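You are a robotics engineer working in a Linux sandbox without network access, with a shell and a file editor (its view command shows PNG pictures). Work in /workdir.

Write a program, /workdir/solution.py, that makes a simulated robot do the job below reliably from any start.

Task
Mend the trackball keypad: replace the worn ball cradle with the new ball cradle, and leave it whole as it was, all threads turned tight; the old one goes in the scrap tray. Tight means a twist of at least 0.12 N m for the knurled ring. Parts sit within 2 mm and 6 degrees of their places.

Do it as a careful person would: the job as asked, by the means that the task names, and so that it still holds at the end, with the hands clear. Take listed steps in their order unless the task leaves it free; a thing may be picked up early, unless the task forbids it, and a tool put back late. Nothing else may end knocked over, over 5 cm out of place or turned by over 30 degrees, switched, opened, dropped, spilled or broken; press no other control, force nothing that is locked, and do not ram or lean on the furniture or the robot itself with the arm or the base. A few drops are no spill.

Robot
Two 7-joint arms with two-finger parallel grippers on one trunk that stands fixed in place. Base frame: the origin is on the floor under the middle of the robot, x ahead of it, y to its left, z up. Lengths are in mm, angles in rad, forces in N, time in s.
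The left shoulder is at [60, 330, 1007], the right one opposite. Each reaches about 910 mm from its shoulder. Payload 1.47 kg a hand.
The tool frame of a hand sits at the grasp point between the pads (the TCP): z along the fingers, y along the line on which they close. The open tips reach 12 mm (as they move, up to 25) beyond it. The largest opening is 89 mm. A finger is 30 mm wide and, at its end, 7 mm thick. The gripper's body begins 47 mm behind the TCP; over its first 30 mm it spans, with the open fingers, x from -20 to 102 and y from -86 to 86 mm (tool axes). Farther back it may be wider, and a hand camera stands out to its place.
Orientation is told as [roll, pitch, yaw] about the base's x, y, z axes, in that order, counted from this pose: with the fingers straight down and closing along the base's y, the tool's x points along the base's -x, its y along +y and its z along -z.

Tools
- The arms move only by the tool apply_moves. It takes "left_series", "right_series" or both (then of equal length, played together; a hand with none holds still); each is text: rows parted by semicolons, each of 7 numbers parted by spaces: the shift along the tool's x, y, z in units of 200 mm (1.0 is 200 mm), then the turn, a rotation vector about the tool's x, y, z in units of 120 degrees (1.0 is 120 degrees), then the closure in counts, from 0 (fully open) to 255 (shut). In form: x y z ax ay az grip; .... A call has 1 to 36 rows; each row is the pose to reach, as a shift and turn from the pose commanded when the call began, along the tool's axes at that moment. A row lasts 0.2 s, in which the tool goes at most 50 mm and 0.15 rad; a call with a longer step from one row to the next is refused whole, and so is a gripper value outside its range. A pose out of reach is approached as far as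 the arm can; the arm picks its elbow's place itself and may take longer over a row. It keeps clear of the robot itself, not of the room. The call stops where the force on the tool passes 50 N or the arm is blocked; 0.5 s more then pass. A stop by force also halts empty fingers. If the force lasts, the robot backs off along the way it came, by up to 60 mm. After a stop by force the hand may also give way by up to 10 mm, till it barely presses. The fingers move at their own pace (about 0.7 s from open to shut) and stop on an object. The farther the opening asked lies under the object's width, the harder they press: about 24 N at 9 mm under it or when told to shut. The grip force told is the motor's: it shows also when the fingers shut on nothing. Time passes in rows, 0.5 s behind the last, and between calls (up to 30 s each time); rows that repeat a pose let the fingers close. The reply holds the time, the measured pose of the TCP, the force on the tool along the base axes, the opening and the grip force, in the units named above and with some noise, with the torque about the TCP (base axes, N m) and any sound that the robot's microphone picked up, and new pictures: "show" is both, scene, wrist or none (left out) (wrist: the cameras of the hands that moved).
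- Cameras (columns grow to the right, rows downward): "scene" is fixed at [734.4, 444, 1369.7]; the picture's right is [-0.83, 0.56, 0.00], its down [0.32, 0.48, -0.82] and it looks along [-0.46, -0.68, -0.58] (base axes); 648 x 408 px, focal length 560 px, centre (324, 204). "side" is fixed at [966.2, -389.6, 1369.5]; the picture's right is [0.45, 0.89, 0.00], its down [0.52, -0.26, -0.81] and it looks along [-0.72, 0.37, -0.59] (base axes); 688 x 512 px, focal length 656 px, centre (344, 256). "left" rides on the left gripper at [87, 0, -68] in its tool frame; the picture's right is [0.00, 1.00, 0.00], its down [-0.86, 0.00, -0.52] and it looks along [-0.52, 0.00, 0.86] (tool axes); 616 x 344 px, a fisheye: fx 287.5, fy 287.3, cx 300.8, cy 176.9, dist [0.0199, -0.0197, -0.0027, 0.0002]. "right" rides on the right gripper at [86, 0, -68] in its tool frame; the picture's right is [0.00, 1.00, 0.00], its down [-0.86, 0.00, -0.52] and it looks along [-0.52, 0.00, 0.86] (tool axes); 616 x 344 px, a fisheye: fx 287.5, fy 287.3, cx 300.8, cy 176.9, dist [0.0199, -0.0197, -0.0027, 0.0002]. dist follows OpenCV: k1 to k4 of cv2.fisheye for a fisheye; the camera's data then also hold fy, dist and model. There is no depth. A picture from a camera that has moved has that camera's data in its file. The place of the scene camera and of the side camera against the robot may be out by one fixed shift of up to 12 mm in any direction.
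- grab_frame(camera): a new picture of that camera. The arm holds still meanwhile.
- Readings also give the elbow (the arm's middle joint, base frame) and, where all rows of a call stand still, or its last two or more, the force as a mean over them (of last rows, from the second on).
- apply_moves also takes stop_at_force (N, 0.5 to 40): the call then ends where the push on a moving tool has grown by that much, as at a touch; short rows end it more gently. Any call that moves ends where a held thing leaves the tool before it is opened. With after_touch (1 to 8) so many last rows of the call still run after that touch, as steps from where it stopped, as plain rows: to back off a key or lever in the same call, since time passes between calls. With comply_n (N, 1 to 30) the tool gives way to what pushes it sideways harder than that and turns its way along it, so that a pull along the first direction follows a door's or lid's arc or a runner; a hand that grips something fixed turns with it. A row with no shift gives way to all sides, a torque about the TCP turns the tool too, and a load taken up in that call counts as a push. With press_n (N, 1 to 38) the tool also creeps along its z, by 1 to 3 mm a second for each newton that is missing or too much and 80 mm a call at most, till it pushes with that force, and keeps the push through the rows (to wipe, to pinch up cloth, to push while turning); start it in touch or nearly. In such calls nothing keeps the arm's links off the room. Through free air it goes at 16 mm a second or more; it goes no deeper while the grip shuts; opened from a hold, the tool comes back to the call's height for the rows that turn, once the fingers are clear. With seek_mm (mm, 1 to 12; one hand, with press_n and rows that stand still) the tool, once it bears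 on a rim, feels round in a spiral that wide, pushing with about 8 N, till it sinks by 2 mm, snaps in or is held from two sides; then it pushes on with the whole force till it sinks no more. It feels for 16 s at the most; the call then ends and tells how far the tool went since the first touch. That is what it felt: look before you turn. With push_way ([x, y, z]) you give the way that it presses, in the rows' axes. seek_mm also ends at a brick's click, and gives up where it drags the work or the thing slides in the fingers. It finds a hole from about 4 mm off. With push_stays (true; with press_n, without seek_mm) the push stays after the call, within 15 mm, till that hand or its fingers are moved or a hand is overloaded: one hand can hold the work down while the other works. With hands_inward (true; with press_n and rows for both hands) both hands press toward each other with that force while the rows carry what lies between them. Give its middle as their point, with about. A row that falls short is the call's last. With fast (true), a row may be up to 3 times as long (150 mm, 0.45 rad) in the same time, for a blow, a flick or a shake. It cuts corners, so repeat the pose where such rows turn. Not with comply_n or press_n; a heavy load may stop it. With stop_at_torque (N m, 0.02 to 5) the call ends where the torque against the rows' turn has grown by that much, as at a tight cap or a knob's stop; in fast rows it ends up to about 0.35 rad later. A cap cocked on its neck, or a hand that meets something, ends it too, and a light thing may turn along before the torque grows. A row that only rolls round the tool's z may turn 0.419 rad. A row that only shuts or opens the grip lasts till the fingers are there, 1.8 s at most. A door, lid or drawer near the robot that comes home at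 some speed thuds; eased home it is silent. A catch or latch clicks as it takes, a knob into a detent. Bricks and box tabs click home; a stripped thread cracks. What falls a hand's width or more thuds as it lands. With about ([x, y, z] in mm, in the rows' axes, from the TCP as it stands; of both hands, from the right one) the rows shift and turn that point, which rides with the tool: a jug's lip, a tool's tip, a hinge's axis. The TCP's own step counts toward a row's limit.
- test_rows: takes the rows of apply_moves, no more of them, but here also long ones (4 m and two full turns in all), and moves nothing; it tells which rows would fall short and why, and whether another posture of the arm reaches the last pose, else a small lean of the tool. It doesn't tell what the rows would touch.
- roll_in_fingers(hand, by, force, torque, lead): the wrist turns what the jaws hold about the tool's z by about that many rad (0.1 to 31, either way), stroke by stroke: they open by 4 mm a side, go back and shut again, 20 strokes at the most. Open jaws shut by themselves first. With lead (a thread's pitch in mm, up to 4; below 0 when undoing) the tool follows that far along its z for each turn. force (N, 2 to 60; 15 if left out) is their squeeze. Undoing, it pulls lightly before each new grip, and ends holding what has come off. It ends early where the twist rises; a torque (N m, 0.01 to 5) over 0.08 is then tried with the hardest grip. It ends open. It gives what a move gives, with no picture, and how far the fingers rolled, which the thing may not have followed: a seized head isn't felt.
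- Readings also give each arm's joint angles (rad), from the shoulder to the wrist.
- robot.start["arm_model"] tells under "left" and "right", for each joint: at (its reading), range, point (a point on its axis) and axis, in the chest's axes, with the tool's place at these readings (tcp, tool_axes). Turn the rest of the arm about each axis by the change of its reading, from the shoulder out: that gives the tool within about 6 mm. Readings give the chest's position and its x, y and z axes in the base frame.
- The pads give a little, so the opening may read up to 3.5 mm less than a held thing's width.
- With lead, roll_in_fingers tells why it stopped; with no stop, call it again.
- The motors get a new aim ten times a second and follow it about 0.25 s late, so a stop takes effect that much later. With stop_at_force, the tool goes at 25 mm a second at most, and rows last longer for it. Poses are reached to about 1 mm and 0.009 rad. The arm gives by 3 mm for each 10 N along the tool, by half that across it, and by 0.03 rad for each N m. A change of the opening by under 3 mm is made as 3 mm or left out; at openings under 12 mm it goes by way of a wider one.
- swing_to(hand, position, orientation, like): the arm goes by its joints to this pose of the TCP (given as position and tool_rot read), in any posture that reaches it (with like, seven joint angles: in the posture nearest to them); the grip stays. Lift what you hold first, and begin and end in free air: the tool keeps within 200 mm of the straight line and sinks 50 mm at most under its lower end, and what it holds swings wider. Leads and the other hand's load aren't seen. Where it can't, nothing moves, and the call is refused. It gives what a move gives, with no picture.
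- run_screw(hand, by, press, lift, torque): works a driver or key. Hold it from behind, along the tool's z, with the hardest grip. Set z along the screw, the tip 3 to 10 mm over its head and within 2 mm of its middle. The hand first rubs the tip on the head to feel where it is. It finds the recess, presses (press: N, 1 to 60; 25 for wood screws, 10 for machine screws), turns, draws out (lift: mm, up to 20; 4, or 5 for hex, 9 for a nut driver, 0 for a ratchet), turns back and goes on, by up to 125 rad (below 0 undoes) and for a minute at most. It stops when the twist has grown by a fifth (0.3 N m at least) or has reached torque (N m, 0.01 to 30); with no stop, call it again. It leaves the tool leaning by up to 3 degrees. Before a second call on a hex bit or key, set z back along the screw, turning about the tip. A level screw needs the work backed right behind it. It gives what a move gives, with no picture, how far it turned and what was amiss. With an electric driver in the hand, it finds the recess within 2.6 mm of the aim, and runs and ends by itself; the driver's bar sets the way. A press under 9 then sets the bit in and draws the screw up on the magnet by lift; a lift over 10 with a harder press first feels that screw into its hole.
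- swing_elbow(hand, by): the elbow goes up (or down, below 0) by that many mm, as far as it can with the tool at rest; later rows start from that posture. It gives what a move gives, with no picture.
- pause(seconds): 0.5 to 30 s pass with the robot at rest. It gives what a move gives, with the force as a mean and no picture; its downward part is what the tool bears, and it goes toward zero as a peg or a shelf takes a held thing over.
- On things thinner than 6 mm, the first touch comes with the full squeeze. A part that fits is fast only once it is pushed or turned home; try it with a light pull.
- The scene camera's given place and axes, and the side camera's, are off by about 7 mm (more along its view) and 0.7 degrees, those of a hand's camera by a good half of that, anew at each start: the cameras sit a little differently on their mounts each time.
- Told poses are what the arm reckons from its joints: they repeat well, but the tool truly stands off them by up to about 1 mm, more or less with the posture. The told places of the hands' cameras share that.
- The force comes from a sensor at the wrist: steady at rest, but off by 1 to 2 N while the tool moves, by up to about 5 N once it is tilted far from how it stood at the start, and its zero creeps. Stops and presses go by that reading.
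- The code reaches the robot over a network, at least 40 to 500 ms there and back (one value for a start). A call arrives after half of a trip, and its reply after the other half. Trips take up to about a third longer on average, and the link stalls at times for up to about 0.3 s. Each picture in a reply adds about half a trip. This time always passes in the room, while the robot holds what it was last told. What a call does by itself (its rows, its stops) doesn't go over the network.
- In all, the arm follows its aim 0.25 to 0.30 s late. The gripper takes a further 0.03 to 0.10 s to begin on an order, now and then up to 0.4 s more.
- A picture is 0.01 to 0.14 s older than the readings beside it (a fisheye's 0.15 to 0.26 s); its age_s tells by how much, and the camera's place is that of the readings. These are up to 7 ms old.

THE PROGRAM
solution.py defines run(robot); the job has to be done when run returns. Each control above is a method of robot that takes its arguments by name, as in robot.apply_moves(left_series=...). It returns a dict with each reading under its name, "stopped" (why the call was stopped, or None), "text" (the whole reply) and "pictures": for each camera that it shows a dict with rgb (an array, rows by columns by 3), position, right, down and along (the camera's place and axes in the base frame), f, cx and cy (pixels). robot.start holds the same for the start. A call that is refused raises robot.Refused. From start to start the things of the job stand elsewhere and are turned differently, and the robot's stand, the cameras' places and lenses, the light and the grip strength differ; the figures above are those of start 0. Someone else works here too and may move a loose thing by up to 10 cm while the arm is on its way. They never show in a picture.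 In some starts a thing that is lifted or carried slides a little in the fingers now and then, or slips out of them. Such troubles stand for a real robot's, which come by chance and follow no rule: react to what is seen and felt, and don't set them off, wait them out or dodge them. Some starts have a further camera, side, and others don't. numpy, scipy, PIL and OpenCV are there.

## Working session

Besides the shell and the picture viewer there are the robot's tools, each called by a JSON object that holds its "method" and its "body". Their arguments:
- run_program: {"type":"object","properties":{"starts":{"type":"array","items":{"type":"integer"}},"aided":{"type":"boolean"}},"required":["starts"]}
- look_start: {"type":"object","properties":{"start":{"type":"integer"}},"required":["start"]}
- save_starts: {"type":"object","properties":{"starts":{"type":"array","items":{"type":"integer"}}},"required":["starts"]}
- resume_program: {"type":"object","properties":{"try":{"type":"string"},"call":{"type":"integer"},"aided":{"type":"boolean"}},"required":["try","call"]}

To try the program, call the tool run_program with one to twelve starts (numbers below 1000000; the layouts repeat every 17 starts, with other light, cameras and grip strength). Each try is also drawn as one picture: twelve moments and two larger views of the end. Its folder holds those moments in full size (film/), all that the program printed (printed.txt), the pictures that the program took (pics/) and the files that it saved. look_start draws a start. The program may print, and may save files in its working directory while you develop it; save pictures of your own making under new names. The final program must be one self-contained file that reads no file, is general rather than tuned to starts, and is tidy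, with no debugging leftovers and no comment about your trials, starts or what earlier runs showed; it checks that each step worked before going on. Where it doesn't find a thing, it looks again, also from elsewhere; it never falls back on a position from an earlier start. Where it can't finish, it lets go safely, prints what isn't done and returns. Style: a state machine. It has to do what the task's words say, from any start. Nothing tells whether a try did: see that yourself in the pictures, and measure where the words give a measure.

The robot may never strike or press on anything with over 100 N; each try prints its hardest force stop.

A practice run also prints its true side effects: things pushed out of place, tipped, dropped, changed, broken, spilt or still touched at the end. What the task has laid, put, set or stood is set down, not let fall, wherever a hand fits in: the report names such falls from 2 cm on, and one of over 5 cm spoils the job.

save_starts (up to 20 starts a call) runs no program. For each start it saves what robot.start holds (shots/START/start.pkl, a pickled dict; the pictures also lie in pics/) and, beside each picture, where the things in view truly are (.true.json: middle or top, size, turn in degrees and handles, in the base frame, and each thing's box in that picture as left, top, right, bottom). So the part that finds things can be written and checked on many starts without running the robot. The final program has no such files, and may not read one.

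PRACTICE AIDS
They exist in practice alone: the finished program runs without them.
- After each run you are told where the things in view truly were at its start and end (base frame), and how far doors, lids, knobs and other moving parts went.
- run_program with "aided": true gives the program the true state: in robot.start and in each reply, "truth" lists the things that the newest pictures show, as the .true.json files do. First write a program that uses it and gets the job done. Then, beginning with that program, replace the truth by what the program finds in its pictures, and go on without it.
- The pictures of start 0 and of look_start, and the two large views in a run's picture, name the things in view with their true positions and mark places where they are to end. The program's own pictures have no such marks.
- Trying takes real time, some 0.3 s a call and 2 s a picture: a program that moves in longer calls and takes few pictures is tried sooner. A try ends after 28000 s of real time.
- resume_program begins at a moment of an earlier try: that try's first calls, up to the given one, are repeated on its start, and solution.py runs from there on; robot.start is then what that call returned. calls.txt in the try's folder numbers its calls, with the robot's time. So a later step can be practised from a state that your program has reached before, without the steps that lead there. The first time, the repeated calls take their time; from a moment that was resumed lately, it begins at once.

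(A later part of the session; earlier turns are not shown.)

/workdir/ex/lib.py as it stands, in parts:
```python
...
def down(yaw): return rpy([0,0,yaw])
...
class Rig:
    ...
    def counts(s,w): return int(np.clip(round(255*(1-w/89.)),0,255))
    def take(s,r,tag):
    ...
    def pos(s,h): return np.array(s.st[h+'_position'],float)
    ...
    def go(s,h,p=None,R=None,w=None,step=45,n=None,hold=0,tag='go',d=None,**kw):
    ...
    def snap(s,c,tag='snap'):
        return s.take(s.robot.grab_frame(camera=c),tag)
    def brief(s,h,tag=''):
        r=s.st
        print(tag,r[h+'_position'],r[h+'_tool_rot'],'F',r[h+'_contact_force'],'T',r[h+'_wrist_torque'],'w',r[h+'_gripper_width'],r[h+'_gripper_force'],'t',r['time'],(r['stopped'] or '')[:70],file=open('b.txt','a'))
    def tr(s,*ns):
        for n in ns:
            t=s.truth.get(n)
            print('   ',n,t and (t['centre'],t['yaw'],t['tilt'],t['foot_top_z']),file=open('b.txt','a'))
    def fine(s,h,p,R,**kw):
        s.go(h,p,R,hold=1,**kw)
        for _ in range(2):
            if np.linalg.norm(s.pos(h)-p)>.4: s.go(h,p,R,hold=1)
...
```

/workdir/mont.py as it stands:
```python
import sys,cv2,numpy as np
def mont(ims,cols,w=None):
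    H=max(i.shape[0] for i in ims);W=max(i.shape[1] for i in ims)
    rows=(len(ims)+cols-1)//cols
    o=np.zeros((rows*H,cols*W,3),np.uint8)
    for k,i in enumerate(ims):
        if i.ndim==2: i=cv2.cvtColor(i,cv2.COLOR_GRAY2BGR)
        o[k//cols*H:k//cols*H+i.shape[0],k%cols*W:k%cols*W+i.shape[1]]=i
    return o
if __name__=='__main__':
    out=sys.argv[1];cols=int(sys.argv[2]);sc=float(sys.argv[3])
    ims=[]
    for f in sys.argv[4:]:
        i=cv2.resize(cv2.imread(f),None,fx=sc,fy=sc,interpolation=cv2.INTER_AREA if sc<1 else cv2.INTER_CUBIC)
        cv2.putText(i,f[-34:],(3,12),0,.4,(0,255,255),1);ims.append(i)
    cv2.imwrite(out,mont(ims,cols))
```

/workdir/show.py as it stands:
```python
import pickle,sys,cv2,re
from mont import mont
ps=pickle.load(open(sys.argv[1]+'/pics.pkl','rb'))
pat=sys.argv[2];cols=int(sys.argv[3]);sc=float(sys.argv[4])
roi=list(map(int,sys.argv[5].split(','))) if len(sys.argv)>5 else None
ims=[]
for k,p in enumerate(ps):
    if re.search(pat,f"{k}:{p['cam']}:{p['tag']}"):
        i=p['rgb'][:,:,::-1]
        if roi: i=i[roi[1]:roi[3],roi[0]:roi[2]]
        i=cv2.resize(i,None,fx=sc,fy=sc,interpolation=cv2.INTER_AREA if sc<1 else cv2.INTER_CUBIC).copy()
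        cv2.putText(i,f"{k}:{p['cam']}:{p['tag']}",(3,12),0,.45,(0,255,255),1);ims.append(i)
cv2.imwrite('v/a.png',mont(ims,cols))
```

```bash
cd /workdir; d=$(ls -d runs/* | tail -1); cat $d/b.txt; tail -24 $d/log.txt | grep -v -e ^left -e ^chest; cat $d/calls.txt | tail -5 | cut -c1-150
```

```text
at [468.8, -185.0, 842.6] [0.005, 0.005, -0.799] F [-0.2, 0.2, -0.2] T [-0.02, -0.03, -0.01] w 67.9 0.1 t 9.8 
grip [468.4, -185.8, 842.2] [0.002, 0.005, -0.801] F [-2.1, -1.9, 1.2] T [0.0, -0.02, 0.03] w 53.9 19.3 t 11.0 
turn [468.4, -185.7, 842.2] [0.002, 0.0, -0.757] F [-2.5, -2.2, 1.3] T [0.01, 0.0, -0.22] w 53.9 19.1 t 12.3 
    knurled ring ([468.0, -185.0, 825.0], -100.0, 0, [818.0, 832.0])
    trackball keypad ([493.0, -129.0, 814.0], -102.0, 0, [800.0, 828.0])
    ball collar ([468.0, -185.0, 838.0], -102.0, 0, [826.0, 851.0])
turn [468.4, -185.7, 842.2] [0.002, 0.0, -0.698] F [-2.8, -2.0, 1.3] T [0.05, -0.04, -0.22] w 53.9 19.1 t 13.6 
    knurled ring ([468.0, -185.0, 825.0], -96.0, 0, [818.0, 832.0])
    trackball keypad ([493.0, -129.0, 814.0], -102.0, 0, [800.0, 828.0])
    ball collar ([468.0, -185.0, 838.0], -102.0, 0, [826.0, 851.0])
turn [468.4, -185.6, 842.2] [0.002, 0.0, -0.597] F [-2.4, -2.5, 1.3] T [0.0, -0.02, -0.17] w 53.9 18.2 t 14.9 
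    knurled ring ([468.0, -185.0, 825.0], -91.0, 0, [818.0, 832.0])
    trackball keypad ([493.0, -129.0, 814.0], -102.0, 0, [800.0, 828.0])
    ball collar ([468.0, -185.0, 838.0], -102.0, 0, [826.0, 851.0])
turn [468.5, -185.6, 842.3] [0.0, 0.002, -0.4] F [-2.0, -2.0, 0.8] T [-0.03, -0.05, -0.06] w 53.9 18.8 t 16.6 
    knurled ring ([468.0, -185.0, 825.0], -79.0, 0, [818.0, 832.0])
    trackball keypad ([493.0, -129.0, 814.0], -102.0, 0, [800.0, 828.0])
    ball collar ([468.0, -185.0, 838.0], -102.0, 0, [826.0, 851.0])
turn [468.5, -185.5, 842.3] [0.0, 0.0, -0.199] F [-2.4, -2.6, 1.4] T [0.02, -0.04, 0.0] w 53.9 19.0 t 18.1 
    knurled ring ([468.0, -185.0, 825.0], -68.0, 0, [818.0, 832.0])
    trackball keypad ([493.0, -129.0, 814.0], -102.0, 0, [800.0, 828.0])
    ball collar ([468.0, -185.0, 838.0], -102.0, 0, [826.0, 851.0])
turn [468.6, -185.3, 842.4] [-0.002, 0.004, 0.199] F [0.5, -0.3, -0.2] T [0.0, 0.05, 0.02] w 53.9 18.7 t 19.9 
    knurled ring ([468.0, -185.0, 825.0], -45.0, 0, [818.0, 832.0])
    trackball keypad ([493.0, -129.0, 814.0], -102.0, 0, [800.0, 828.0])
    ball collar ([468.0, -185.0, 838.0], -102.0, 0, [826.0, 851.0])
turn [468.4, -185.3, 842.7] [-0.002, 0.004, 0.803] F [-2.6, -1.5, 0.0] T [0.01, 0.09, -0.02] w 53.9 19.1 t 23.8 
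    knurled ring ([468.0, -185.0, 826.0], -10.0, 0, [819.0, 833.0])
    trackball keypad ([493.0, -129.0, 814.0], -102.0, 0, [800.0, 828.0])
    ball collar ([468.0, -185.0, 838.0], -102.0, 0, [826.0, 851.0])
roll [466.6, -185.8, 844.5] [-0.005, -0.002, -0.274] F [0.0, 0.0, 0.0] T [0.01, 0.01, -0.01] w 68.2 0.1 t 58.1 
    knurled ring ([468.0, -186.0, 828.0], -27.0, 0, [821.0, 835.0])
    trackball keypad ([492.0, -130.0, 814.0], -102.0, 0, [800.0, 828.0])
    ball collar ([468.0, -186.0, 838.0], -102.0, 0, [826.0, 851.0])
right_position: [466.6, -185.8, 844.5]
right_tool_rot: [-0.005, -0.002, -0.274]
right_contact_force: [0.0, 0.0, 0.0]
right_mean force: [0.0, -0.02, -0.03]
right_wrist_torque: [0.01, 0.01, -0.01]
right_gripper_width: 68.2
right_gripper_force: 0.1
right_joint angles: [-0.86, 0.176, 1.208, 2.349, -0.253, 0.747, -2.337]
right_elbow: [143.0, -350.8, 1291.9]
fingers rolled: -6.004
strokes: 3
## roll | stopped: None
taken
23 24.0 s grab_frame
24 25.3 s apply_moves
25 27.2 s apply_moves
26 58.1 s roll_in_fingers
27 58.3 s grab_frame
```

```bash
cd /workdir; cat > ex/e3.py <<'E'
def main(g,robot):
    h='right'
    for i in range(6):
        r=g.take(robot.roll_in_fingers(hand=h,by=-4,force=15,lead=-2.5),'roll'); g.brief(h,'roll'); g.snap(h,'roll');g.tr('knurled ring','trackball keypad','ball collar')
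        print([ (k,v) for k,v in r.items() if not k.startswith(('left','right','chest','text','truth'))])
        if r['right_gripper_width']<58: break
    for i in range(5):
        g.go(h,d=[0,0,8],hold=1); g.brief(h,'lift'); g.snap(h,'lift');g.tr('knurled ring','ball collar')
    g.snap('side');g.snap('scene')
E
cat ex/lib.py ex/e3.py > solution.py
```

```text
(no output)
```

{"method": "resume_program", "body": {"try": "004_start0", "call": 26, "aided": true}}

```text
start 0: the program ran to its end; ended at 104 s after 16 calls; force stops 0; side effects: none; picture: runs/005_start0/film.png
truly, at the start (base frame, mm): trackball keypad middle [493.0, -129.0, 814.0], turned -102.0 degrees; ball cradle middle [619.0, -103.0, 808.0], turned -157.0 degrees; tracking ball middle [468.0, -185.0, 844.0], turned -102.0 degrees; ball collar middle [468.0, -185.0, 838.0], turned -102.0 degrees; knurled ring middle [468.0, -185.0, 825.0], turned -102.0 degrees; scrap tray inside top [485.0, 55.0, 804.0], turned -90.0 degrees; scrap tray middle [485.0, 55.0, 809.0], turned -90.0 degrees; electric screwdriver middle [545.0, 157.0, 808.0], turned -10.0 degrees; water jug middle [550.0, 340.0, 884.0], turned 90.0 degrees; switch opener lever middle [751.0, -140.0, 1016.0], turned to 60.0 degrees (shut 60.0, open 0.0); parts dish middle [580.0, -295.0, 809.0], turned -90.0 degrees; dummy spring middle [485.0, -495.0, 814.0], turned -90.0 degrees; rechargeable battery middle [770.0, 107.0, 811.0], turned -90.0 degrees; rechargeable battery middle [772.0, 70.0, 811.0], turned -91.0 degrees; battery tray middle [770.0, 70.0, 810.0], turned -90.0 degrees; rechargeable battery middle [770.0, 34.0, 811.0], turned -90.0 degrees
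truly, at the end (base frame, mm): trackball keypad middle [492.0, -130.0, 814.0], turned -103.0 degrees; ball cradle middle [619.0, -103.0, 808.0], turned -157.0 degrees; tracking ball middle [467.0, -186.0, 844.0], turned -103.0 degrees; ball collar middle [467.0, -186.0, 838.0], turned -103.0 degrees; knurled ring middle [467.0, -186.0, 829.0], turned 7.0 degrees; scrap tray inside top [485.0, 55.0, 804.0], turned -90.0 degrees; parts dish middle [580.0, -295.0, 809.0], turned -90.0 degrees; scrap tray middle [485.0, 55.0, 809.0], turned -90.0 degrees; water jug middle [550.0, 340.0, 884.0], turned 90.0 degrees; switch opener lever middle [751.0, -140.0, 1016.0], turned to 60.0 degrees (shut 60.0, open 0.0); switch opener middle [760.0, -140.0, 866.0], turned -90.0 degrees; keyboard switch middle [720.0, -359.0, 812.0], turned -84.0 degrees; dummy spring middle [485.0, -495.0, 814.0], turned -90.0 degrees; electric screwdriver middle [545.0, 157.0, 808.0], turned -10.0 degrees; keyboard switch middle [721.0, -395.0, 812.0], turned -89.0 degrees; keyboard switch middle [718.0, -430.0, 812.0], turned -98.0 degrees
truly, parts that move: switch opener lever turns from 60 (shut) to 0 (open) degrees: 60 at the start, 60 to 60 on the way, 60 at the end
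[('stopped', None), ('time', 77.8), ('fingers rolled', -3.997), ('strokes', 2), ('pictures', {})]
[('stopped', 'it has come off its thread and is still held'), ('time', 96.3), ('fingers rolled', -3.508), ('strokes', 2), ('pictures', {})]
```

```bash
cd /workdir; d=$(ls -d runs/* | tail -1); cat $d/b.txt; cat $d/calls.txt | tail -3 | cut -c1-150; python3 show.py $d 'lift|roll' 4 1.5 150,60,450,344
```

```text
roll [466.8, -185.9, 845.7] [0.003, -0.002, 0.349] F [0.0, 0.0, -0.1] T [0.02, 0.0, 0.0] w 68.2 0.0 t 77.8 
    knurled ring ([467.0, -186.0, 829.0], -170.0, 0, [822.0, 836.0])
    trackball keypad ([492.0, -130.0, 814.0], -103.0, 0, [800.0, 828.0])
    ball collar ([467.0, -186.0, 838.0], -103.0, 0, [826.0, 851.0])
roll [466.0, -186.0, 851.3] [0.0, -0.003, 0.293] F [0.0, 0.2, -0.8] T [-0.02, 0.0, -0.01] w 54.2 24.1 t 96.3 it has come off its thread and is still held
    knurled ring ([467.0, -186.0, 835.0], 8.0, 0, [827.0, 842.0])
    trackball keypad ([492.0, -130.0, 814.0], -103.0, 0, [800.0, 828.0])
    ball collar ([467.0, -186.0, 838.0], -103.0, 0, [826.0, 851.0])
lift [465.9, -185.9, 859.9] [0.0, -0.003, 0.293] F [-0.2, 0.1, -0.2] T [0.0, -0.03, -0.01] w 67.5 0.1 t 97.6 
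    knurled ring ([467.0, -186.0, 829.0], 7.0, 0, [822.0, 836.0])
    ball collar ([467.0, -186.0, 838.0], -103.0, 0, [826.0, 851.0])
lift [466.6, -185.8, 867.5] [0.0, -0.005, 0.293] F [-0.3, 0.3, 0.0] T [-0.04, -0.04, 0.0] w 67.5 0.1 t 99.0 
    knurled ring ([467.0, -186.0, 829.0], 7.0, 0, [822.0, 836.0])
    ball collar ([467.0, -186.0, 838.0], -103.0, 0, [826.0, 851.0])
lift [467.0, -185.6, 875.7] [0.0, -0.003, 0.293] F [-0.1, 0.4, -0.1] T [-0.05, -0.01, 0.0] w 67.5 0.0 t 100.3 
    knurled ring ([467.0, -186.0, 829.0], 7.0, 0, [822.0, 836.0])
    ball collar ([467.0, -186.0, 838.0], -103.0, 0, [826.0, 851.0])
lift [466.5, -186.5, 883.3] [0.0, -0.003, 0.293] F [-0.2, 0.5, 0.0] T [-0.06, -0.02, -0.01] w 67.5 0.1 t 101.6 
    knurled ring ([467.0, -186.0, 829.0], 7.0, 0, [822.0, 836.0])
    ball collar ([467.0, -186.0, 838.0], -103.0, 0, [826.0, 851.0])
lift [466.5, -186.5, 891.7] [0.0, -0.005, 0.293] F [-0.2, 0.2, -0.1] T [-0.03, -0.03, -0.01] w 67.5 0.1 t 102.9 
    knurled ring ([467.0, -186.0, 829.0], 7.0, 0, [822.0, 836.0])
    ball collar ([467.0, -186.0, 838.0], -103.0, 0, [826.0, 851.0])
40 103.1 s grab_frame
41 103.3 s grab_frame
42 103.5 s grab_frame
```

View /workdir/v/a.png

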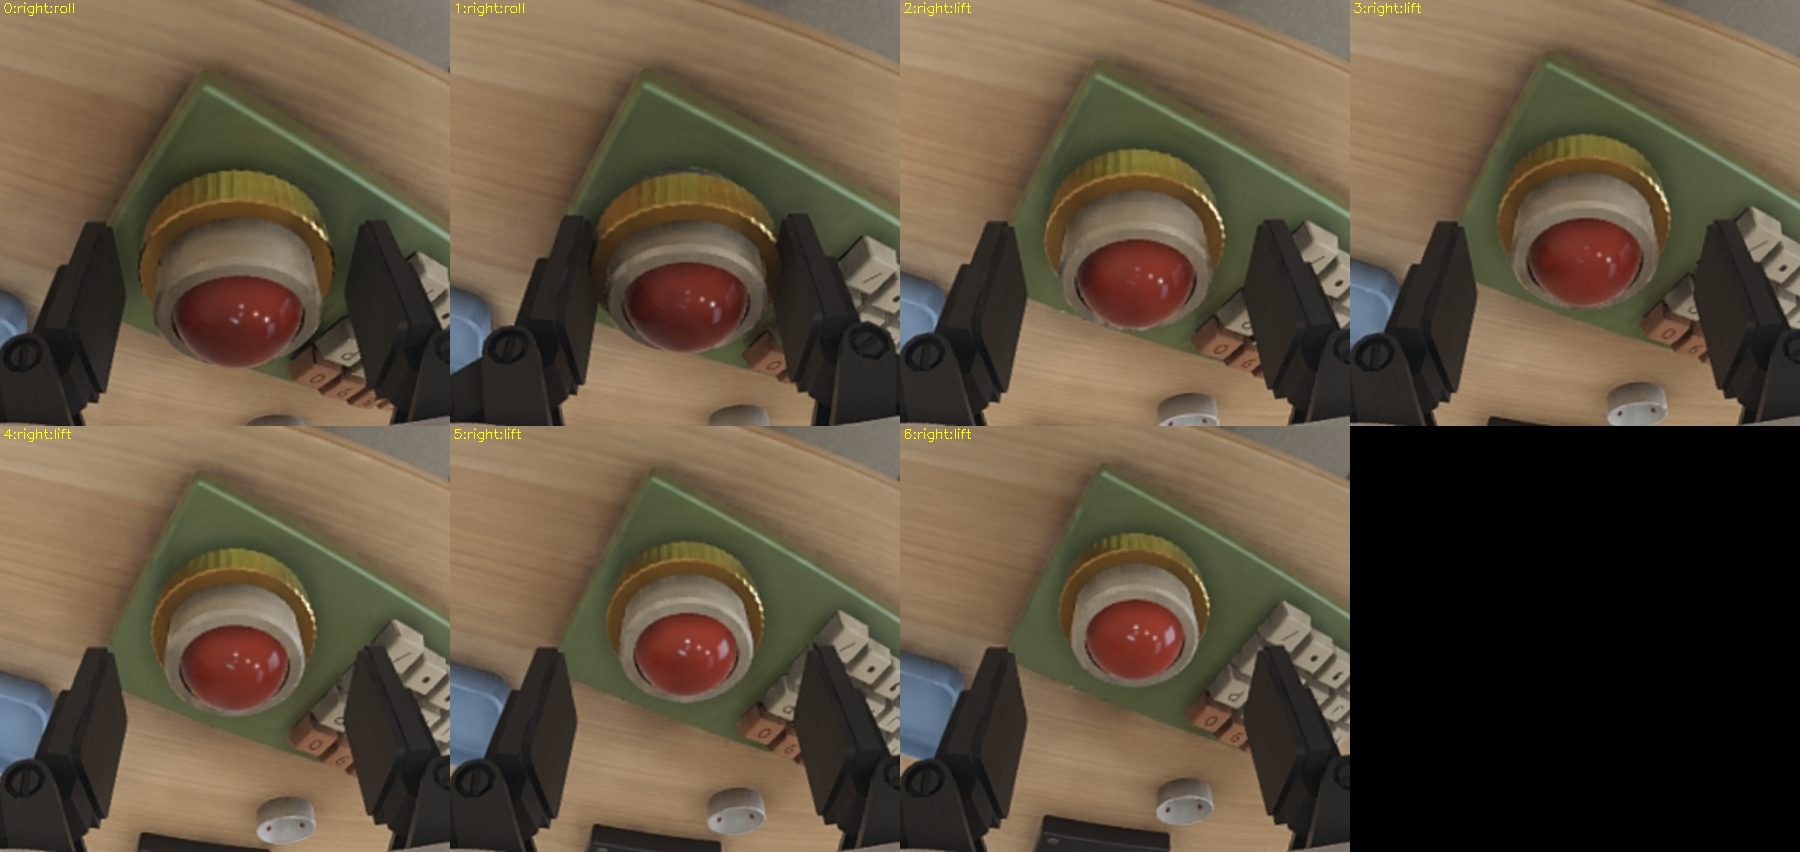

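```bash
cd /workdir; cat > ex/e4.py <<'E'
def look(g,h,p,tag,ys=(0,)):
    for y in ys:
        g.go(h,p,down(y),hold=1); g.snap(h,tag)
def put(g,h,xy,z,w):
    g.go(h,[xy[0],xy[1],g.pos(h)[2]],down(0)); g.fine(h,[xy[0],xy[1],z+6],down(0))
    g.go(h,d=[0,0,-12],n=12,stop_at_force=2); g.brief(h,'down')
    g.go(h,w=w,hold=2); g.go(h,d=[0,0,60])
def main(g,robot):
    h='right'
    N=('knurled ring','ball collar','tracking ball','worn ball cradle','ball cradle','trackball keypad')
    g.grip[h]=g.counts(45)
    c=np.array([467,-186.])
    for i in range(3):
        g.go(h,[c[0],c[1],g.pos(h)[2]+13],hold=1); g.brief(h,'lift'); g.snap(h,'ringlift');g.tr(*N[:2])
    put(g,h,(450,-300),822,68)
    look(g,h,[450,-300,880],'ring'); g.tr(N[0])
    look(g,h,[*c,900],'collar',(0,-1.57,0))
    g.fine(h,[*c,857],down(0),w=56); g.go(h,w=36,hold=1); g.brief(h,'collar')
    for i in range(3):
        g.go(h,[c[0],c[1],g.pos(h)[2]+13],hold=1); g.brief(h,'lift'); g.snap(h,'collarlift');g.tr(*N[1:4])
    put(g,h,(450,-390),831,56)
    look(g,h,[450,-390,880],'collar2'); g.tr(N[1])
    look(g,h,[*c,900],'ball',(0,-1.57,0)); print(g.truth.get(N[3]))
    g.fine(h,[*c,866],down(0),w=48); g.go(h,w=28,hold=1); g.brief(h,'ball')
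    for i in range(2):
        g.go(h,[c[0],c[1],g.pos(h)[2]+15],hold=1); g.brief(h,'lift'); g.snap(h,'balllift');g.tr(*N[2:4])
    put(g,h,(580,-295),843,48)
    look(g,h,[580,-295,890],'ball2'); g.tr(N[2])
    look(g,h,[*c,880],'worn',(0,-1.57,0)); print(g.truth.get(N[3]))
    g.snap('side')
E
cat ex/lib.py ex/e4.py > solution.py; sed -n 26,31p runs/005_start0/calls.txt
```

```text
26 58.1 s roll_in_fingers
27 77.8 s roll_in_fingers
28 78.0 s grab_frame
29 96.3 s roll_in_fingers
30 96.5 s grab_frame
31 97.6 s apply_moves
```

{"method": "resume_program", "body": {"try": "005_start0", "call": 29, "aided": true}}

```text
start 0: the program ran to its end; ended at 178 s after 70 calls; force stops 0; side effects: none; picture: runs/006_start0/film.png
truly, at the start (base frame, mm): trackball keypad middle [493.0, -129.0, 814.0], turned -102.0 degrees; ball cradle middle [619.0, -103.0, 808.0], turned -157.0 degrees; tracking ball middle [468.0, -185.0, 844.0], turned -102.0 degrees; ball collar middle [468.0, -185.0, 838.0], turned -102.0 degrees; knurled ring middle [468.0, -185.0, 825.0], turned -102.0 degrees; scrap tray inside top [485.0, 55.0, 804.0], turned -90.0 degrees; scrap tray middle [485.0, 55.0, 809.0], turned -90.0 degrees; electric screwdriver middle [545.0, 157.0, 808.0], turned -10.0 degrees; water jug middle [550.0, 340.0, 884.0], turned 90.0 degrees; switch opener lever middle [751.0, -140.0, 1016.0], turned to 60.0 degrees (shut 60.0, open 0.0); parts dish middle [580.0, -295.0, 809.0], turned -90.0 degrees; dummy spring middle [485.0, -495.0, 814.0], turned -90.0 degrees; rechargeable battery middle [770.0, 107.0, 811.0], turned -90.0 degrees; rechargeable battery middle [772.0, 70.0, 811.0], turned -91.0 degrees; battery tray middle [770.0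, 70.0, 810.0], turned -90.0 degrees; rechargeable battery middle [770.0, 34.0, 811.0], turned -90.0 degrees
truly, at the end (base frame, mm): trackball keypad middle [492.0, -130.0, 814.0], turned -103.0 degrees; ball cradle middle [619.0, -103.0, 808.0], turned -157.0 degrees; tracking ball middle [580.0, -294.0, 821.0], turned -103.0 degrees; ball collar middle [451.0, -390.0, 812.0], turned -104.0 degrees; knurled ring middle [451.0, -300.0, 807.0], turned -11.0 degrees; worn ball cradle middle [468.0, -186.0, 830.0], turned -103.0 degrees; scrap tray inside top [485.0, 55.0, 804.0], turned -90.0 degrees; parts dish middle [580.0, -295.0, 809.0], turned -90.0 degrees; scrap tray middle [485.0, 55.0, 809.0], turned -90.0 degrees; water jug middle [550.0, 340.0, 884.0], turned 90.0 degrees; switch opener middle [760.0, -140.0, 866.0], turned -90.0 degrees; keyboard switch middle [720.0, -359.0, 812.0], turned -84.0 degrees; dummy spring middle [485.0, -495.0, 814.0], turned -90.0 degrees; switch opener lever middle [751.0, -140.0, 1016.0], turned to 60.0 degrees (shut 60.0, open 0.0); electric screwdriver middle [545.0, 157.0, 808.0], turned -10.0 degrees; keyboard switch middle [721.0, -395.0, 812.0], turned -89.0 degrees
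truly, parts that move: switch opener lever turns from 60 (shut) to 0 (open) degrees: 60 at the start, 60 to 60 on the way, 60 at the end
{'name': 'worn ball cradle', 'centre': [468.0, -186.0, 830.0], 'size': [38.0, 38.0, 16.0], 'yaw': -103.0, 'tilt': 0, 'foot_top_z': [822.0, 838.0]}
{'name': 'worn ball cradle', 'centre': [468.0, -186.0, 830.0], 'size': [38.0, 38.0, 16.0], 'yaw': -103.0, 'tilt': 0, 'foot_top_z': [822.0, 838.0]}
```

```bash
cd /workdir; d=$(ls -d runs/* | tail -1); cat $d/b.txt; cat $d/calls.txt | tail -1 | cut -c1-150; python3 show.py $d 'right' 6 1.1 160,80,440,344
```

```text
lift [467.1, -186.1, 864.4] [0.0, -0.004, 0.293] F [-0.1, 0.2, -0.9] T [-0.01, -0.02, 0.0] w 54.2 23.1 t 97.4 
    knurled ring ([468.0, -186.0, 848.0], 8.0, 0, [840.0, 855.0])
    ball collar ([467.0, -186.0, 838.0], -103.0, 0, [826.0, 851.0])
lift [467.2, -186.3, 877.4] [0.0, -0.004, 0.293] F [-0.1, 0.1, -0.8] T [-0.01, -0.01, 0.0] w 54.2 24.1 t 98.8 
    knurled ring ([468.0, -186.0, 861.0], 8.0, 0, [853.0, 868.0])
    ball collar ([467.0, -186.0, 838.0], -103.0, 0, [826.0, 851.0])
lift [467.3, -185.9, 891.1] [0.0, -0.005, 0.293] F [-0.1, 0.3, -0.8] T [-0.03, -0.01, -0.01] w 54.2 23.6 t 100.1 
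    knurled ring ([468.0, -186.0, 874.0], 8.0, 0, [867.0, 882.0])
    ball collar ([467.0, -186.0, 838.0], -103.0, 0, [826.0, 851.0])
down [449.6, -299.6, 828.5] [0.0, -0.002, -0.004] F [-0.6, -0.2, 1.4] T [0.01, -0.03, 0.01] w 53.9 23.5 t 106.4 stopped in row 3 (right hand): the force on the tool changed by as muc
    knurled ring ([451.0, -300.0, 807.0], -11.0, 0, [800.0, 814.0])
collar [467.2, -185.5, 856.5] [0.0, -0.002, 0.005] F [-0.1, 0.3, 0.0] T [-0.04, -0.01, 0.0] w 42.3 19.2 t 124.6 
lift [466.9, -186.1, 870.1] [-0.003, 0.0, 0.005] F [-0.3, 0.2, -0.3] T [-0.03, -0.03, -0.01] w 42.3 19.0 t 125.6 
    ball collar ([467.0, -186.0, 852.0], -103.0, 0, [840.0, 864.0])
    tracking ball ([468.0, -186.0, 844.0], -103.0, 0, [827.0, 861.0])
    worn ball cradle ([468.0, -186.0, 830.0], -103.0, 0, [822.0, 838.0])
lift [466.8, -185.7, 882.7] [-0.003, 0.0, 0.003] F [-0.2, 0.2, -0.2] T [-0.02, -0.02, -0.01] w 42.3 19.1 t 127.0 
    ball collar ([467.0, -186.0, 865.0], -103.0, 0, [852.0, 877.0])
    tracking ball ([468.0, -186.0, 844.0], -103.0, 0, [827.0, 861.0])
    worn ball cradle ([468.0, -186.0, 830.0], -103.0, 0, [822.0, 838.0])
lift [467.1, -186.3, 895.8] [-0.003, 0.0, 0.003] F [-0.1, 0.2, -0.2] T [-0.02, -0.02, -0.01] w 42.3 19.1 t 128.3 
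    ball collar ([467.0, -186.0, 878.0], -103.0, 0, [865.0, 890.0])
    tracking ball ([468.0, -186.0, 844.0], -103.0, 0, [827.0, 861.0])
    worn ball cradle ([468.0, -186.0, 830.0], -103.0, 0, [822.0, 838.0])
down [450.0, -390.1, 830.5] [0.002, 0.003, -0.005] F [-0.2, 0.2, 0.3] T [-0.04, -0.03, 0.0] w 42.3 19.3 t 136.1 stopped in row 9 (right hand): the force on the tool changed by as muc
    ball collar ([451.0, -390.0, 812.0], -104.0, 0, [800.0, 825.0])
ball [467.4, -185.9, 865.6] [0.002, 0.0, 0.0] F [-0.1, 0.5, -0.1] T [-0.05, 0.0, 0.0] w 33.9 18.2 t 154.6 
lift [467.2, -185.8, 881.0] [0.002, 0.0, 0.0] F [0.0, 0.4, -0.4] T [-0.04, 0.0, 0.0] w 33.9 19.3 t 155.7 
    tracking ball ([467.0, -186.0, 860.0], -103.0, 0, [843.0, 877.0])
    worn ball cradle ([468.0, -186.0, 830.0], -103.0, 0, [822.0, 838.0])
lift [467.1, -186.4, 895.8] [0.002, 0.002, 0.0] F [0.1, 0.5, -0.3] T [-0.05, 0.01, 0.0] w 33.9 18.5 t 157.0 
    tracking ball ([467.0, -186.0, 875.0], -103.0, 0, [858.0, 892.0])
    worn ball cradle ([468.0, -186.0, 830.0], -103.0, 0, [822.0, 838.0])
down [580.0, -294.4, 842.3] [0.002, 0.005, 0.0] F [0.2, 0.4, 0.1] T [-0.05, 0.01, 0.01] w 33.9 18.6 t 164.7 stopped in row 10 (right hand): the force on the tool changed by as mu
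    tracking ball ([580.0, -294.0, 821.0], -103.0, 1, [804.0, 838.0])
99 177.8 s grab_frame
```

View /workdir/v/a.png

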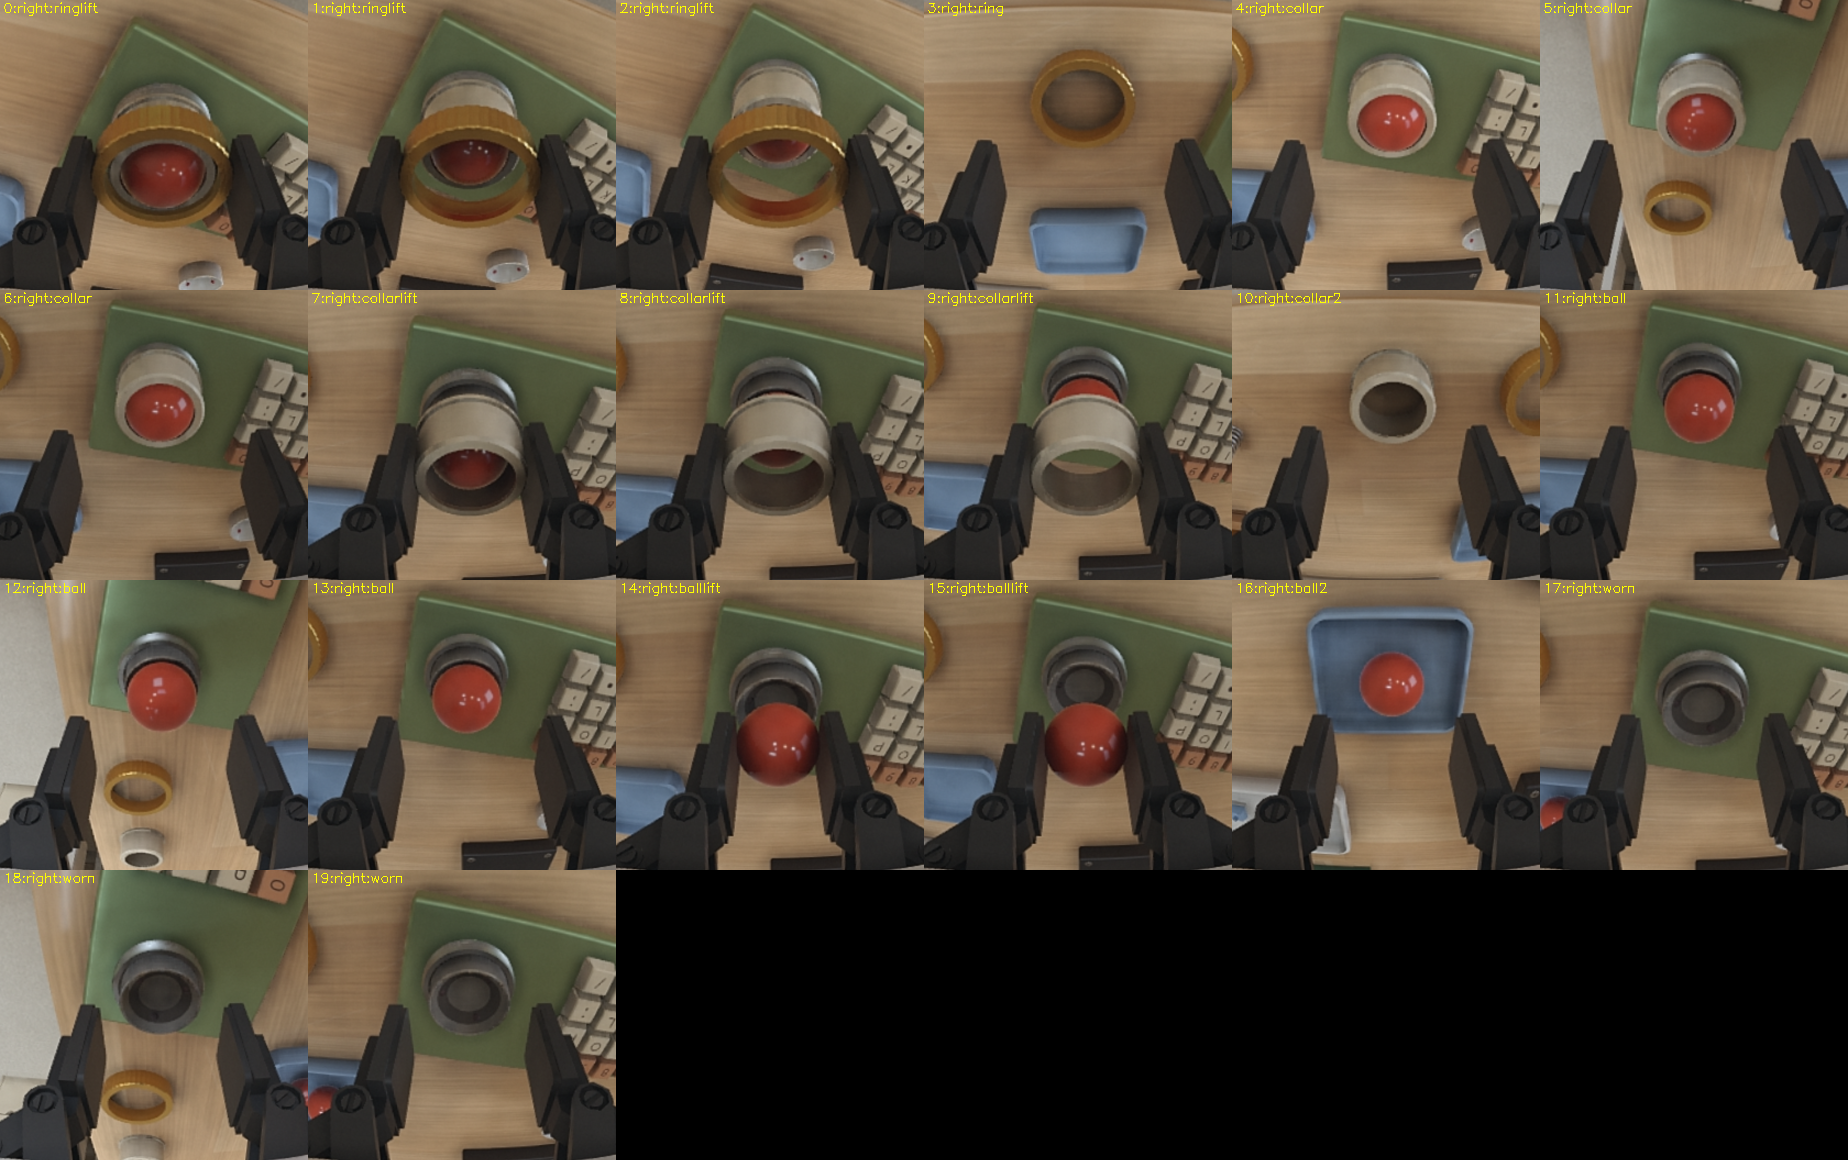

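```bash
cd /workdir; cat > ex/e5.py <<'E'
def look(g,h,p,tag,ys=(0,)):
    for y in ys:
        g.go(h,p,down(y),hold=1); g.snap(h,tag)
def put(g,h,xy,z,w,up=6,f=2):
    g.go(h,[xy[0],xy[1],g.pos(h)[2]],down(0)); g.fine(h,[xy[0],xy[1],z+up],down(0))
    g.go(h,d=[0,0,-up-4],n=up+4,stop_at_force=f); g.brief(h,'down')
    g.go(h,w=w,hold=2); g.go(h,d=[0,0,60])
def pick(g,h,xy,z,wo,wc,up):
    g.go(h,[xy[0],xy[1],max(g.pos(h)[2],880)],down(0),w=wo);g.fine(h,[xy[0],xy[1],z],down(0)); g.go(h,w=wc,hold=1); g.brief(h,'grip')
    g.go(h,[xy[0],xy[1],z+6],hold=1); g.brief(h,'lift')
    g.go(h,[xy[0],xy[1],up],hold=1); g.snap(h,'held')
def main(g,robot):
    h='right'
    N=('knurled ring','ball collar','tracking ball','worn ball cradle','ball cradle','trackball keypad')
    c=np.array([467.3,-186.])
    pick(g,h,c,852,50,30,890); g.tr(N[3])
    put(g,h,(485,55),834,48)
    look(g,h,[485,55,880],'tray'); g.tr(N[3])
    look(g,h,[c[0]+60,c[1],880],'seat');look(g,h,[*c,860],'seat',(0,-1.57,0))
    look(g,h,[619,-103,870],'new')
    pick(g,h,(619,-103),830,54,30,890); g.tr(N[4])
    put(g,h,c,852,50,up=10,f=4); look(g,h,[*c,880],'newin'); g.tr(N[4])
    pick(g,h,(580,-294),843,48,28,895)
    put(g,h,c,866,48); look(g,h,[*c,900],'ballin'); g.tr(N[2])
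    pick(g,h,(451,-390),831,56,36,900)
    put(g,h,c,857,56,up=16,f=4); look(g,h,[*c,900],'collarin'); g.tr(N[1])
    pick(g,h,(451,-300),824,68,48,895)
    g.go(h,[*c,895]);g.fine(h,[*c,878],down(0)); g.go(h,d=[0,0,-36],n=36,stop_at_force=4); g.brief(h,'ringdown'); g.snap(h,'ringon');g.tr(N[0])
    for i in range(3):
        r=g.take(robot.roll_in_fingers(hand=h,by=8,force=20,lead=2,torque=.2),'roll'); g.brief(h,'roll'); g.snap(h,'roll');g.tr(N[0],N[5])
        print([ (k,v) for k,v in r.items() if not k.startswith(('left','right','chest','text','truth'))])
E
cat ex/lib.py ex/e5.py > solution.py
```

```text
(no output)
```

{"method": "resume_program", "body": {"try": "006_start0", "call": 97, "aided": true}}

```text
start 0: the program ran to its end; ended at 354 s after 93 calls; force stops 0; side effects: none; picture: runs/007_start0/film.png
truly, at the start (base frame, mm): trackball keypad middle [493.0, -129.0, 814.0], turned -102.0 degrees; ball cradle middle [619.0, -103.0, 808.0], turned -157.0 degrees; tracking ball middle [468.0, -185.0, 844.0], turned -102.0 degrees; ball collar middle [468.0, -185.0, 838.0], turned -102.0 degrees; knurled ring middle [468.0, -185.0, 825.0], turned -102.0 degrees; scrap tray inside top [485.0, 55.0, 804.0], turned -90.0 degrees; scrap tray middle [485.0, 55.0, 809.0], turned -90.0 degrees; electric screwdriver middle [545.0, 157.0, 808.0], turned -10.0 degrees; water jug middle [550.0, 340.0, 884.0], turned 90.0 degrees; switch opener lever middle [751.0, -140.0, 1016.0], turned to 60.0 degrees (shut 60.0, open 0.0); parts dish middle [580.0, -295.0, 809.0], turned -90.0 degrees; dummy spring middle [485.0, -495.0, 814.0], turned -90.0 degrees; rechargeable battery middle [770.0, 107.0, 811.0], turned -90.0 degrees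; rechargeable battery middle [772.0, 70.0, 811.0], turned -91.0 degrees; battery tray middle [770.0, 70.0, 810.0], turned -90.0 degrees; rechargeable battery middle [770.0, 34.0, 811.0], turned -90.0 degrees
truly, at the end (base frame, mm): trackball keypad middle [495.0, -132.0, 814.0], turned -108.0 degrees; ball cradle middle [465.0, -185.0, 830.0], turned -162.0 degrees; tracking ball middle [465.0, -185.0, 844.0], turned -108.0 degrees; ball collar middle [465.0, -185.0, 838.0], turned -108.0 degrees; knurled ring middle [465.0, -185.0, 825.0], turned -12.0 degrees; worn ball cradle middle [485.0, 55.0, 812.0], turned -103.0 degrees; scrap tray inside top [485.0, 55.0, 804.0], turned -90.0 degrees; parts dish middle [580.0, -295.0, 809.0], turned -90.0 degrees; scrap tray middle [485.0, 55.0, 809.0], turned -90.0 degrees; water jug middle [550.0, 340.0, 884.0], turned 90.0 degrees; switch opener middle [760.0, -140.0, 866.0], turned -90.0 degrees; keyboard switch middle [720.0, -359.0, 812.0], turned -84.0 degrees; dummy spring middle [485.0, -495.0, 814.0], turned -90.0 degrees; keyboard switch middle [721.0, -395.0, 812.0], turned -89.0 degrees; electric screwdriver middle [545.0, 157.0, 808.0], turned -10.0 degrees; switch opener lever middle [751.0, -140.0, 1016.0], turned to 60.0 degrees (shut 60.0, open 0.0)
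truly, parts that move: switch opener lever turns from 60 (shut) to 0 (open) degrees: 60 at the start, 60 to 60 on the way, 60 at the end
[('stopped', None), ('time', 308.4), ('fingers rolled', 7.994), ('strokes', 3), ('pictures', {})]
[('stopped', 'the twist at the wrist rose to the torque asked for'), ('time', 342.0), ('fingers rolled', 4.311), ('strokes', 4), ('pictures', {})]
[('stopped', 'the twist at the wrist rose to the torque asked for'), ('time', 353.9), ('fingers rolled', 0.017), ('strokes', 2), ('pictures', {})]
```

```bash
cd /workdir; d=$(ls -d runs/* | tail -1); cat $d/b.txt; cat $d/calls.txt | tail -1 | cut -c1-150; python3 show.py $d 'right' 6 1.4 190,90,410,330
```

```text
grip [467.7, -186.1, 852.1] [0.0, 0.0, 0.0] F [0.0, 0.4, 0.0] T [-0.05, 0.0, 0.01] w 36.8 18.7 t 180.8 
lift [466.7, -185.6, 857.4] [0.0, 0.0, 0.0] F [0.1, 0.7, -0.3] T [-0.08, 0.02, 0.0] w 36.8 18.6 t 181.8 
    worn ball cradle ([468.0, -187.0, 869.0], -103.0, 0, [861.0, 877.0])
down [485.1, 55.2, 834.0] [0.0, 0.0, 0.0] F [-0.1, 0.8, 0.2] T [-0.1, 0.0, 0.01] w 36.8 18.7 t 190.9 stopped in row 9 (right hand): the force on the tool changed by as muc
    worn ball cradle ([485.0, 55.0, 812.0], -103.0, 0, [804.0, 820.0])
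grip [618.6, -102.5, 830.4] [0.007, -0.003, -0.002] F [0.0, 0.6, -0.1] T [-0.05, 0.02, 0.0] w 37.4 18.8 t 214.0 
lift [619.4, -103.1, 835.5] [0.007, -0.003, -0.002] F [-0.1, 0.6, -0.4] T [-0.07, -0.02, 0.0] w 37.4 18.3 t 215.1 
    ball cradle ([619.0, -103.0, 868.0], -157.0, 0, [860.0, 876.0])
down [466.8, -185.9, 852.3] [0.006, -0.002, 0.002] F [-0.1, 0.4, -0.3] T [-0.05, 0.0, 0.0] w 37.4 18.8 t 223.7 stopped in row 13 (right hand): the force on the tool changed by as mu
    ball cradle ([467.0, -186.0, 830.0], -157.0, 0, [822.0, 838.0])
grip [579.6, -293.7, 843.7] [-0.004, 0.0, 0.0] F [0.0, 0.4, -0.4] T [-0.04, 0.02, 0.0] w 33.9 18.9 t 233.5 
lift [580.5, -294.3, 848.7] [-0.004, 0.0, 0.0] F [0.0, 0.4, -0.7] T [-0.06, 0.01, -0.01] w 33.9 18.8 t 234.6 
down [467.0, -185.8, 867.1] [-0.004, 0.002, -0.007] F [-0.3, 0.4, 0.3] T [-0.03, 0.02, 0.0] w 33.9 18.3 t 243.3 stopped in row 7 (right hand): the force on the tool changed by as muc
    tracking ball ([467.0, -186.0, 844.0], -103.0, 1, [827.0, 862.0])
grip [450.6, -389.8, 830.9] [-0.002, -0.002, 0.001] F [-0.1, 0.4, -0.3] T [-0.03, 0.01, 0.0] w 42.3 19.4 t 254.5 
lift [451.1, -390.2, 837.3] [-0.002, -0.002, 0.001] F [-0.1, 0.4, -0.4] T [-0.04, -0.01, 0.0] w 42.3 18.1 t 255.6 
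down [468.0, -185.6, 856.8] [-0.003, 0.005, 0.004] F [-0.2, 0.3, -0.2] T [-0.04, 0.0, -0.01] w 42.3 18.8 t 266.4 stopped in row 19 (right hand): the force on the tool changed by as mu
    ball collar ([467.0, -185.0, 838.0], -103.0, 0, [826.0, 851.0])
grip [451.0, -300.1, 824.1] [0.003, 0.003, 0.005] F [-0.1, 0.5, -0.3] T [-0.03, -0.03, 0.0] w 54.2 18.8 t 274.1 
lift [451.2, -299.7, 830.1] [0.002, 0.0, 0.004] F [-0.2, 0.1, -1.2] T [0.0, -0.03, -0.01] w 54.2 18.8 t 275.2 
ringdown [467.2, -185.9, 846.1] [-0.002, -0.005, -0.005] F [-0.2, 0.0, 0.0] T [0.05, -0.02, -0.01] w 53.9 18.8 t 287.6 stopped in row 34 (right hand): the force on the tool changed by as mu
    knurled ring ([467.0, -186.0, 829.0], -10.0, 0, [822.0, 836.0])
roll [466.3, -186.2, 843.8] [0.007, 0.005, 1.417] F [-0.2, 0.4, -0.2] T [-0.04, -0.02, -0.01] w 68.2 0.1 t 308.4 
    knurled ring ([465.0, -185.0, 827.0], -110.0, 0, [820.0, 834.0])
    trackball keypad ([491.0, -130.0, 814.0], -103.0, 0, [800.0, 828.0])
roll [464.6, -185.9, 842.6] [0.002, -0.003, -2.175] F [-0.2, 0.2, -0.3] T [-0.02, -0.02, -0.02] w 68.2 0.1 t 342.0 the twist at the wrist rose to the torque asked for
    knurled ring ([465.0, -185.0, 825.0], -13.0, 0, [818.0, 832.0])
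    trackball keypad ([495.0, -132.0, 814.0], -108.0, 0, [800.0, 828.0])
roll [464.7, -185.7, 842.7] [0.002, -0.003, -2.225] F [-0.2, 0.3, -0.2] T [-0.03, -0.02, -0.01] w 69.3 0.0 t 353.9 the twist at the wrist rose to the torque asked for
    knurled ring ([465.0, -185.0, 825.0], -12.0, 0, [818.0, 832.0])
    trackball keypad ([495.0, -132.0, 814.0], -108.0, 0, [800.0, 828.0])
190 354.1 s grab_frame
```

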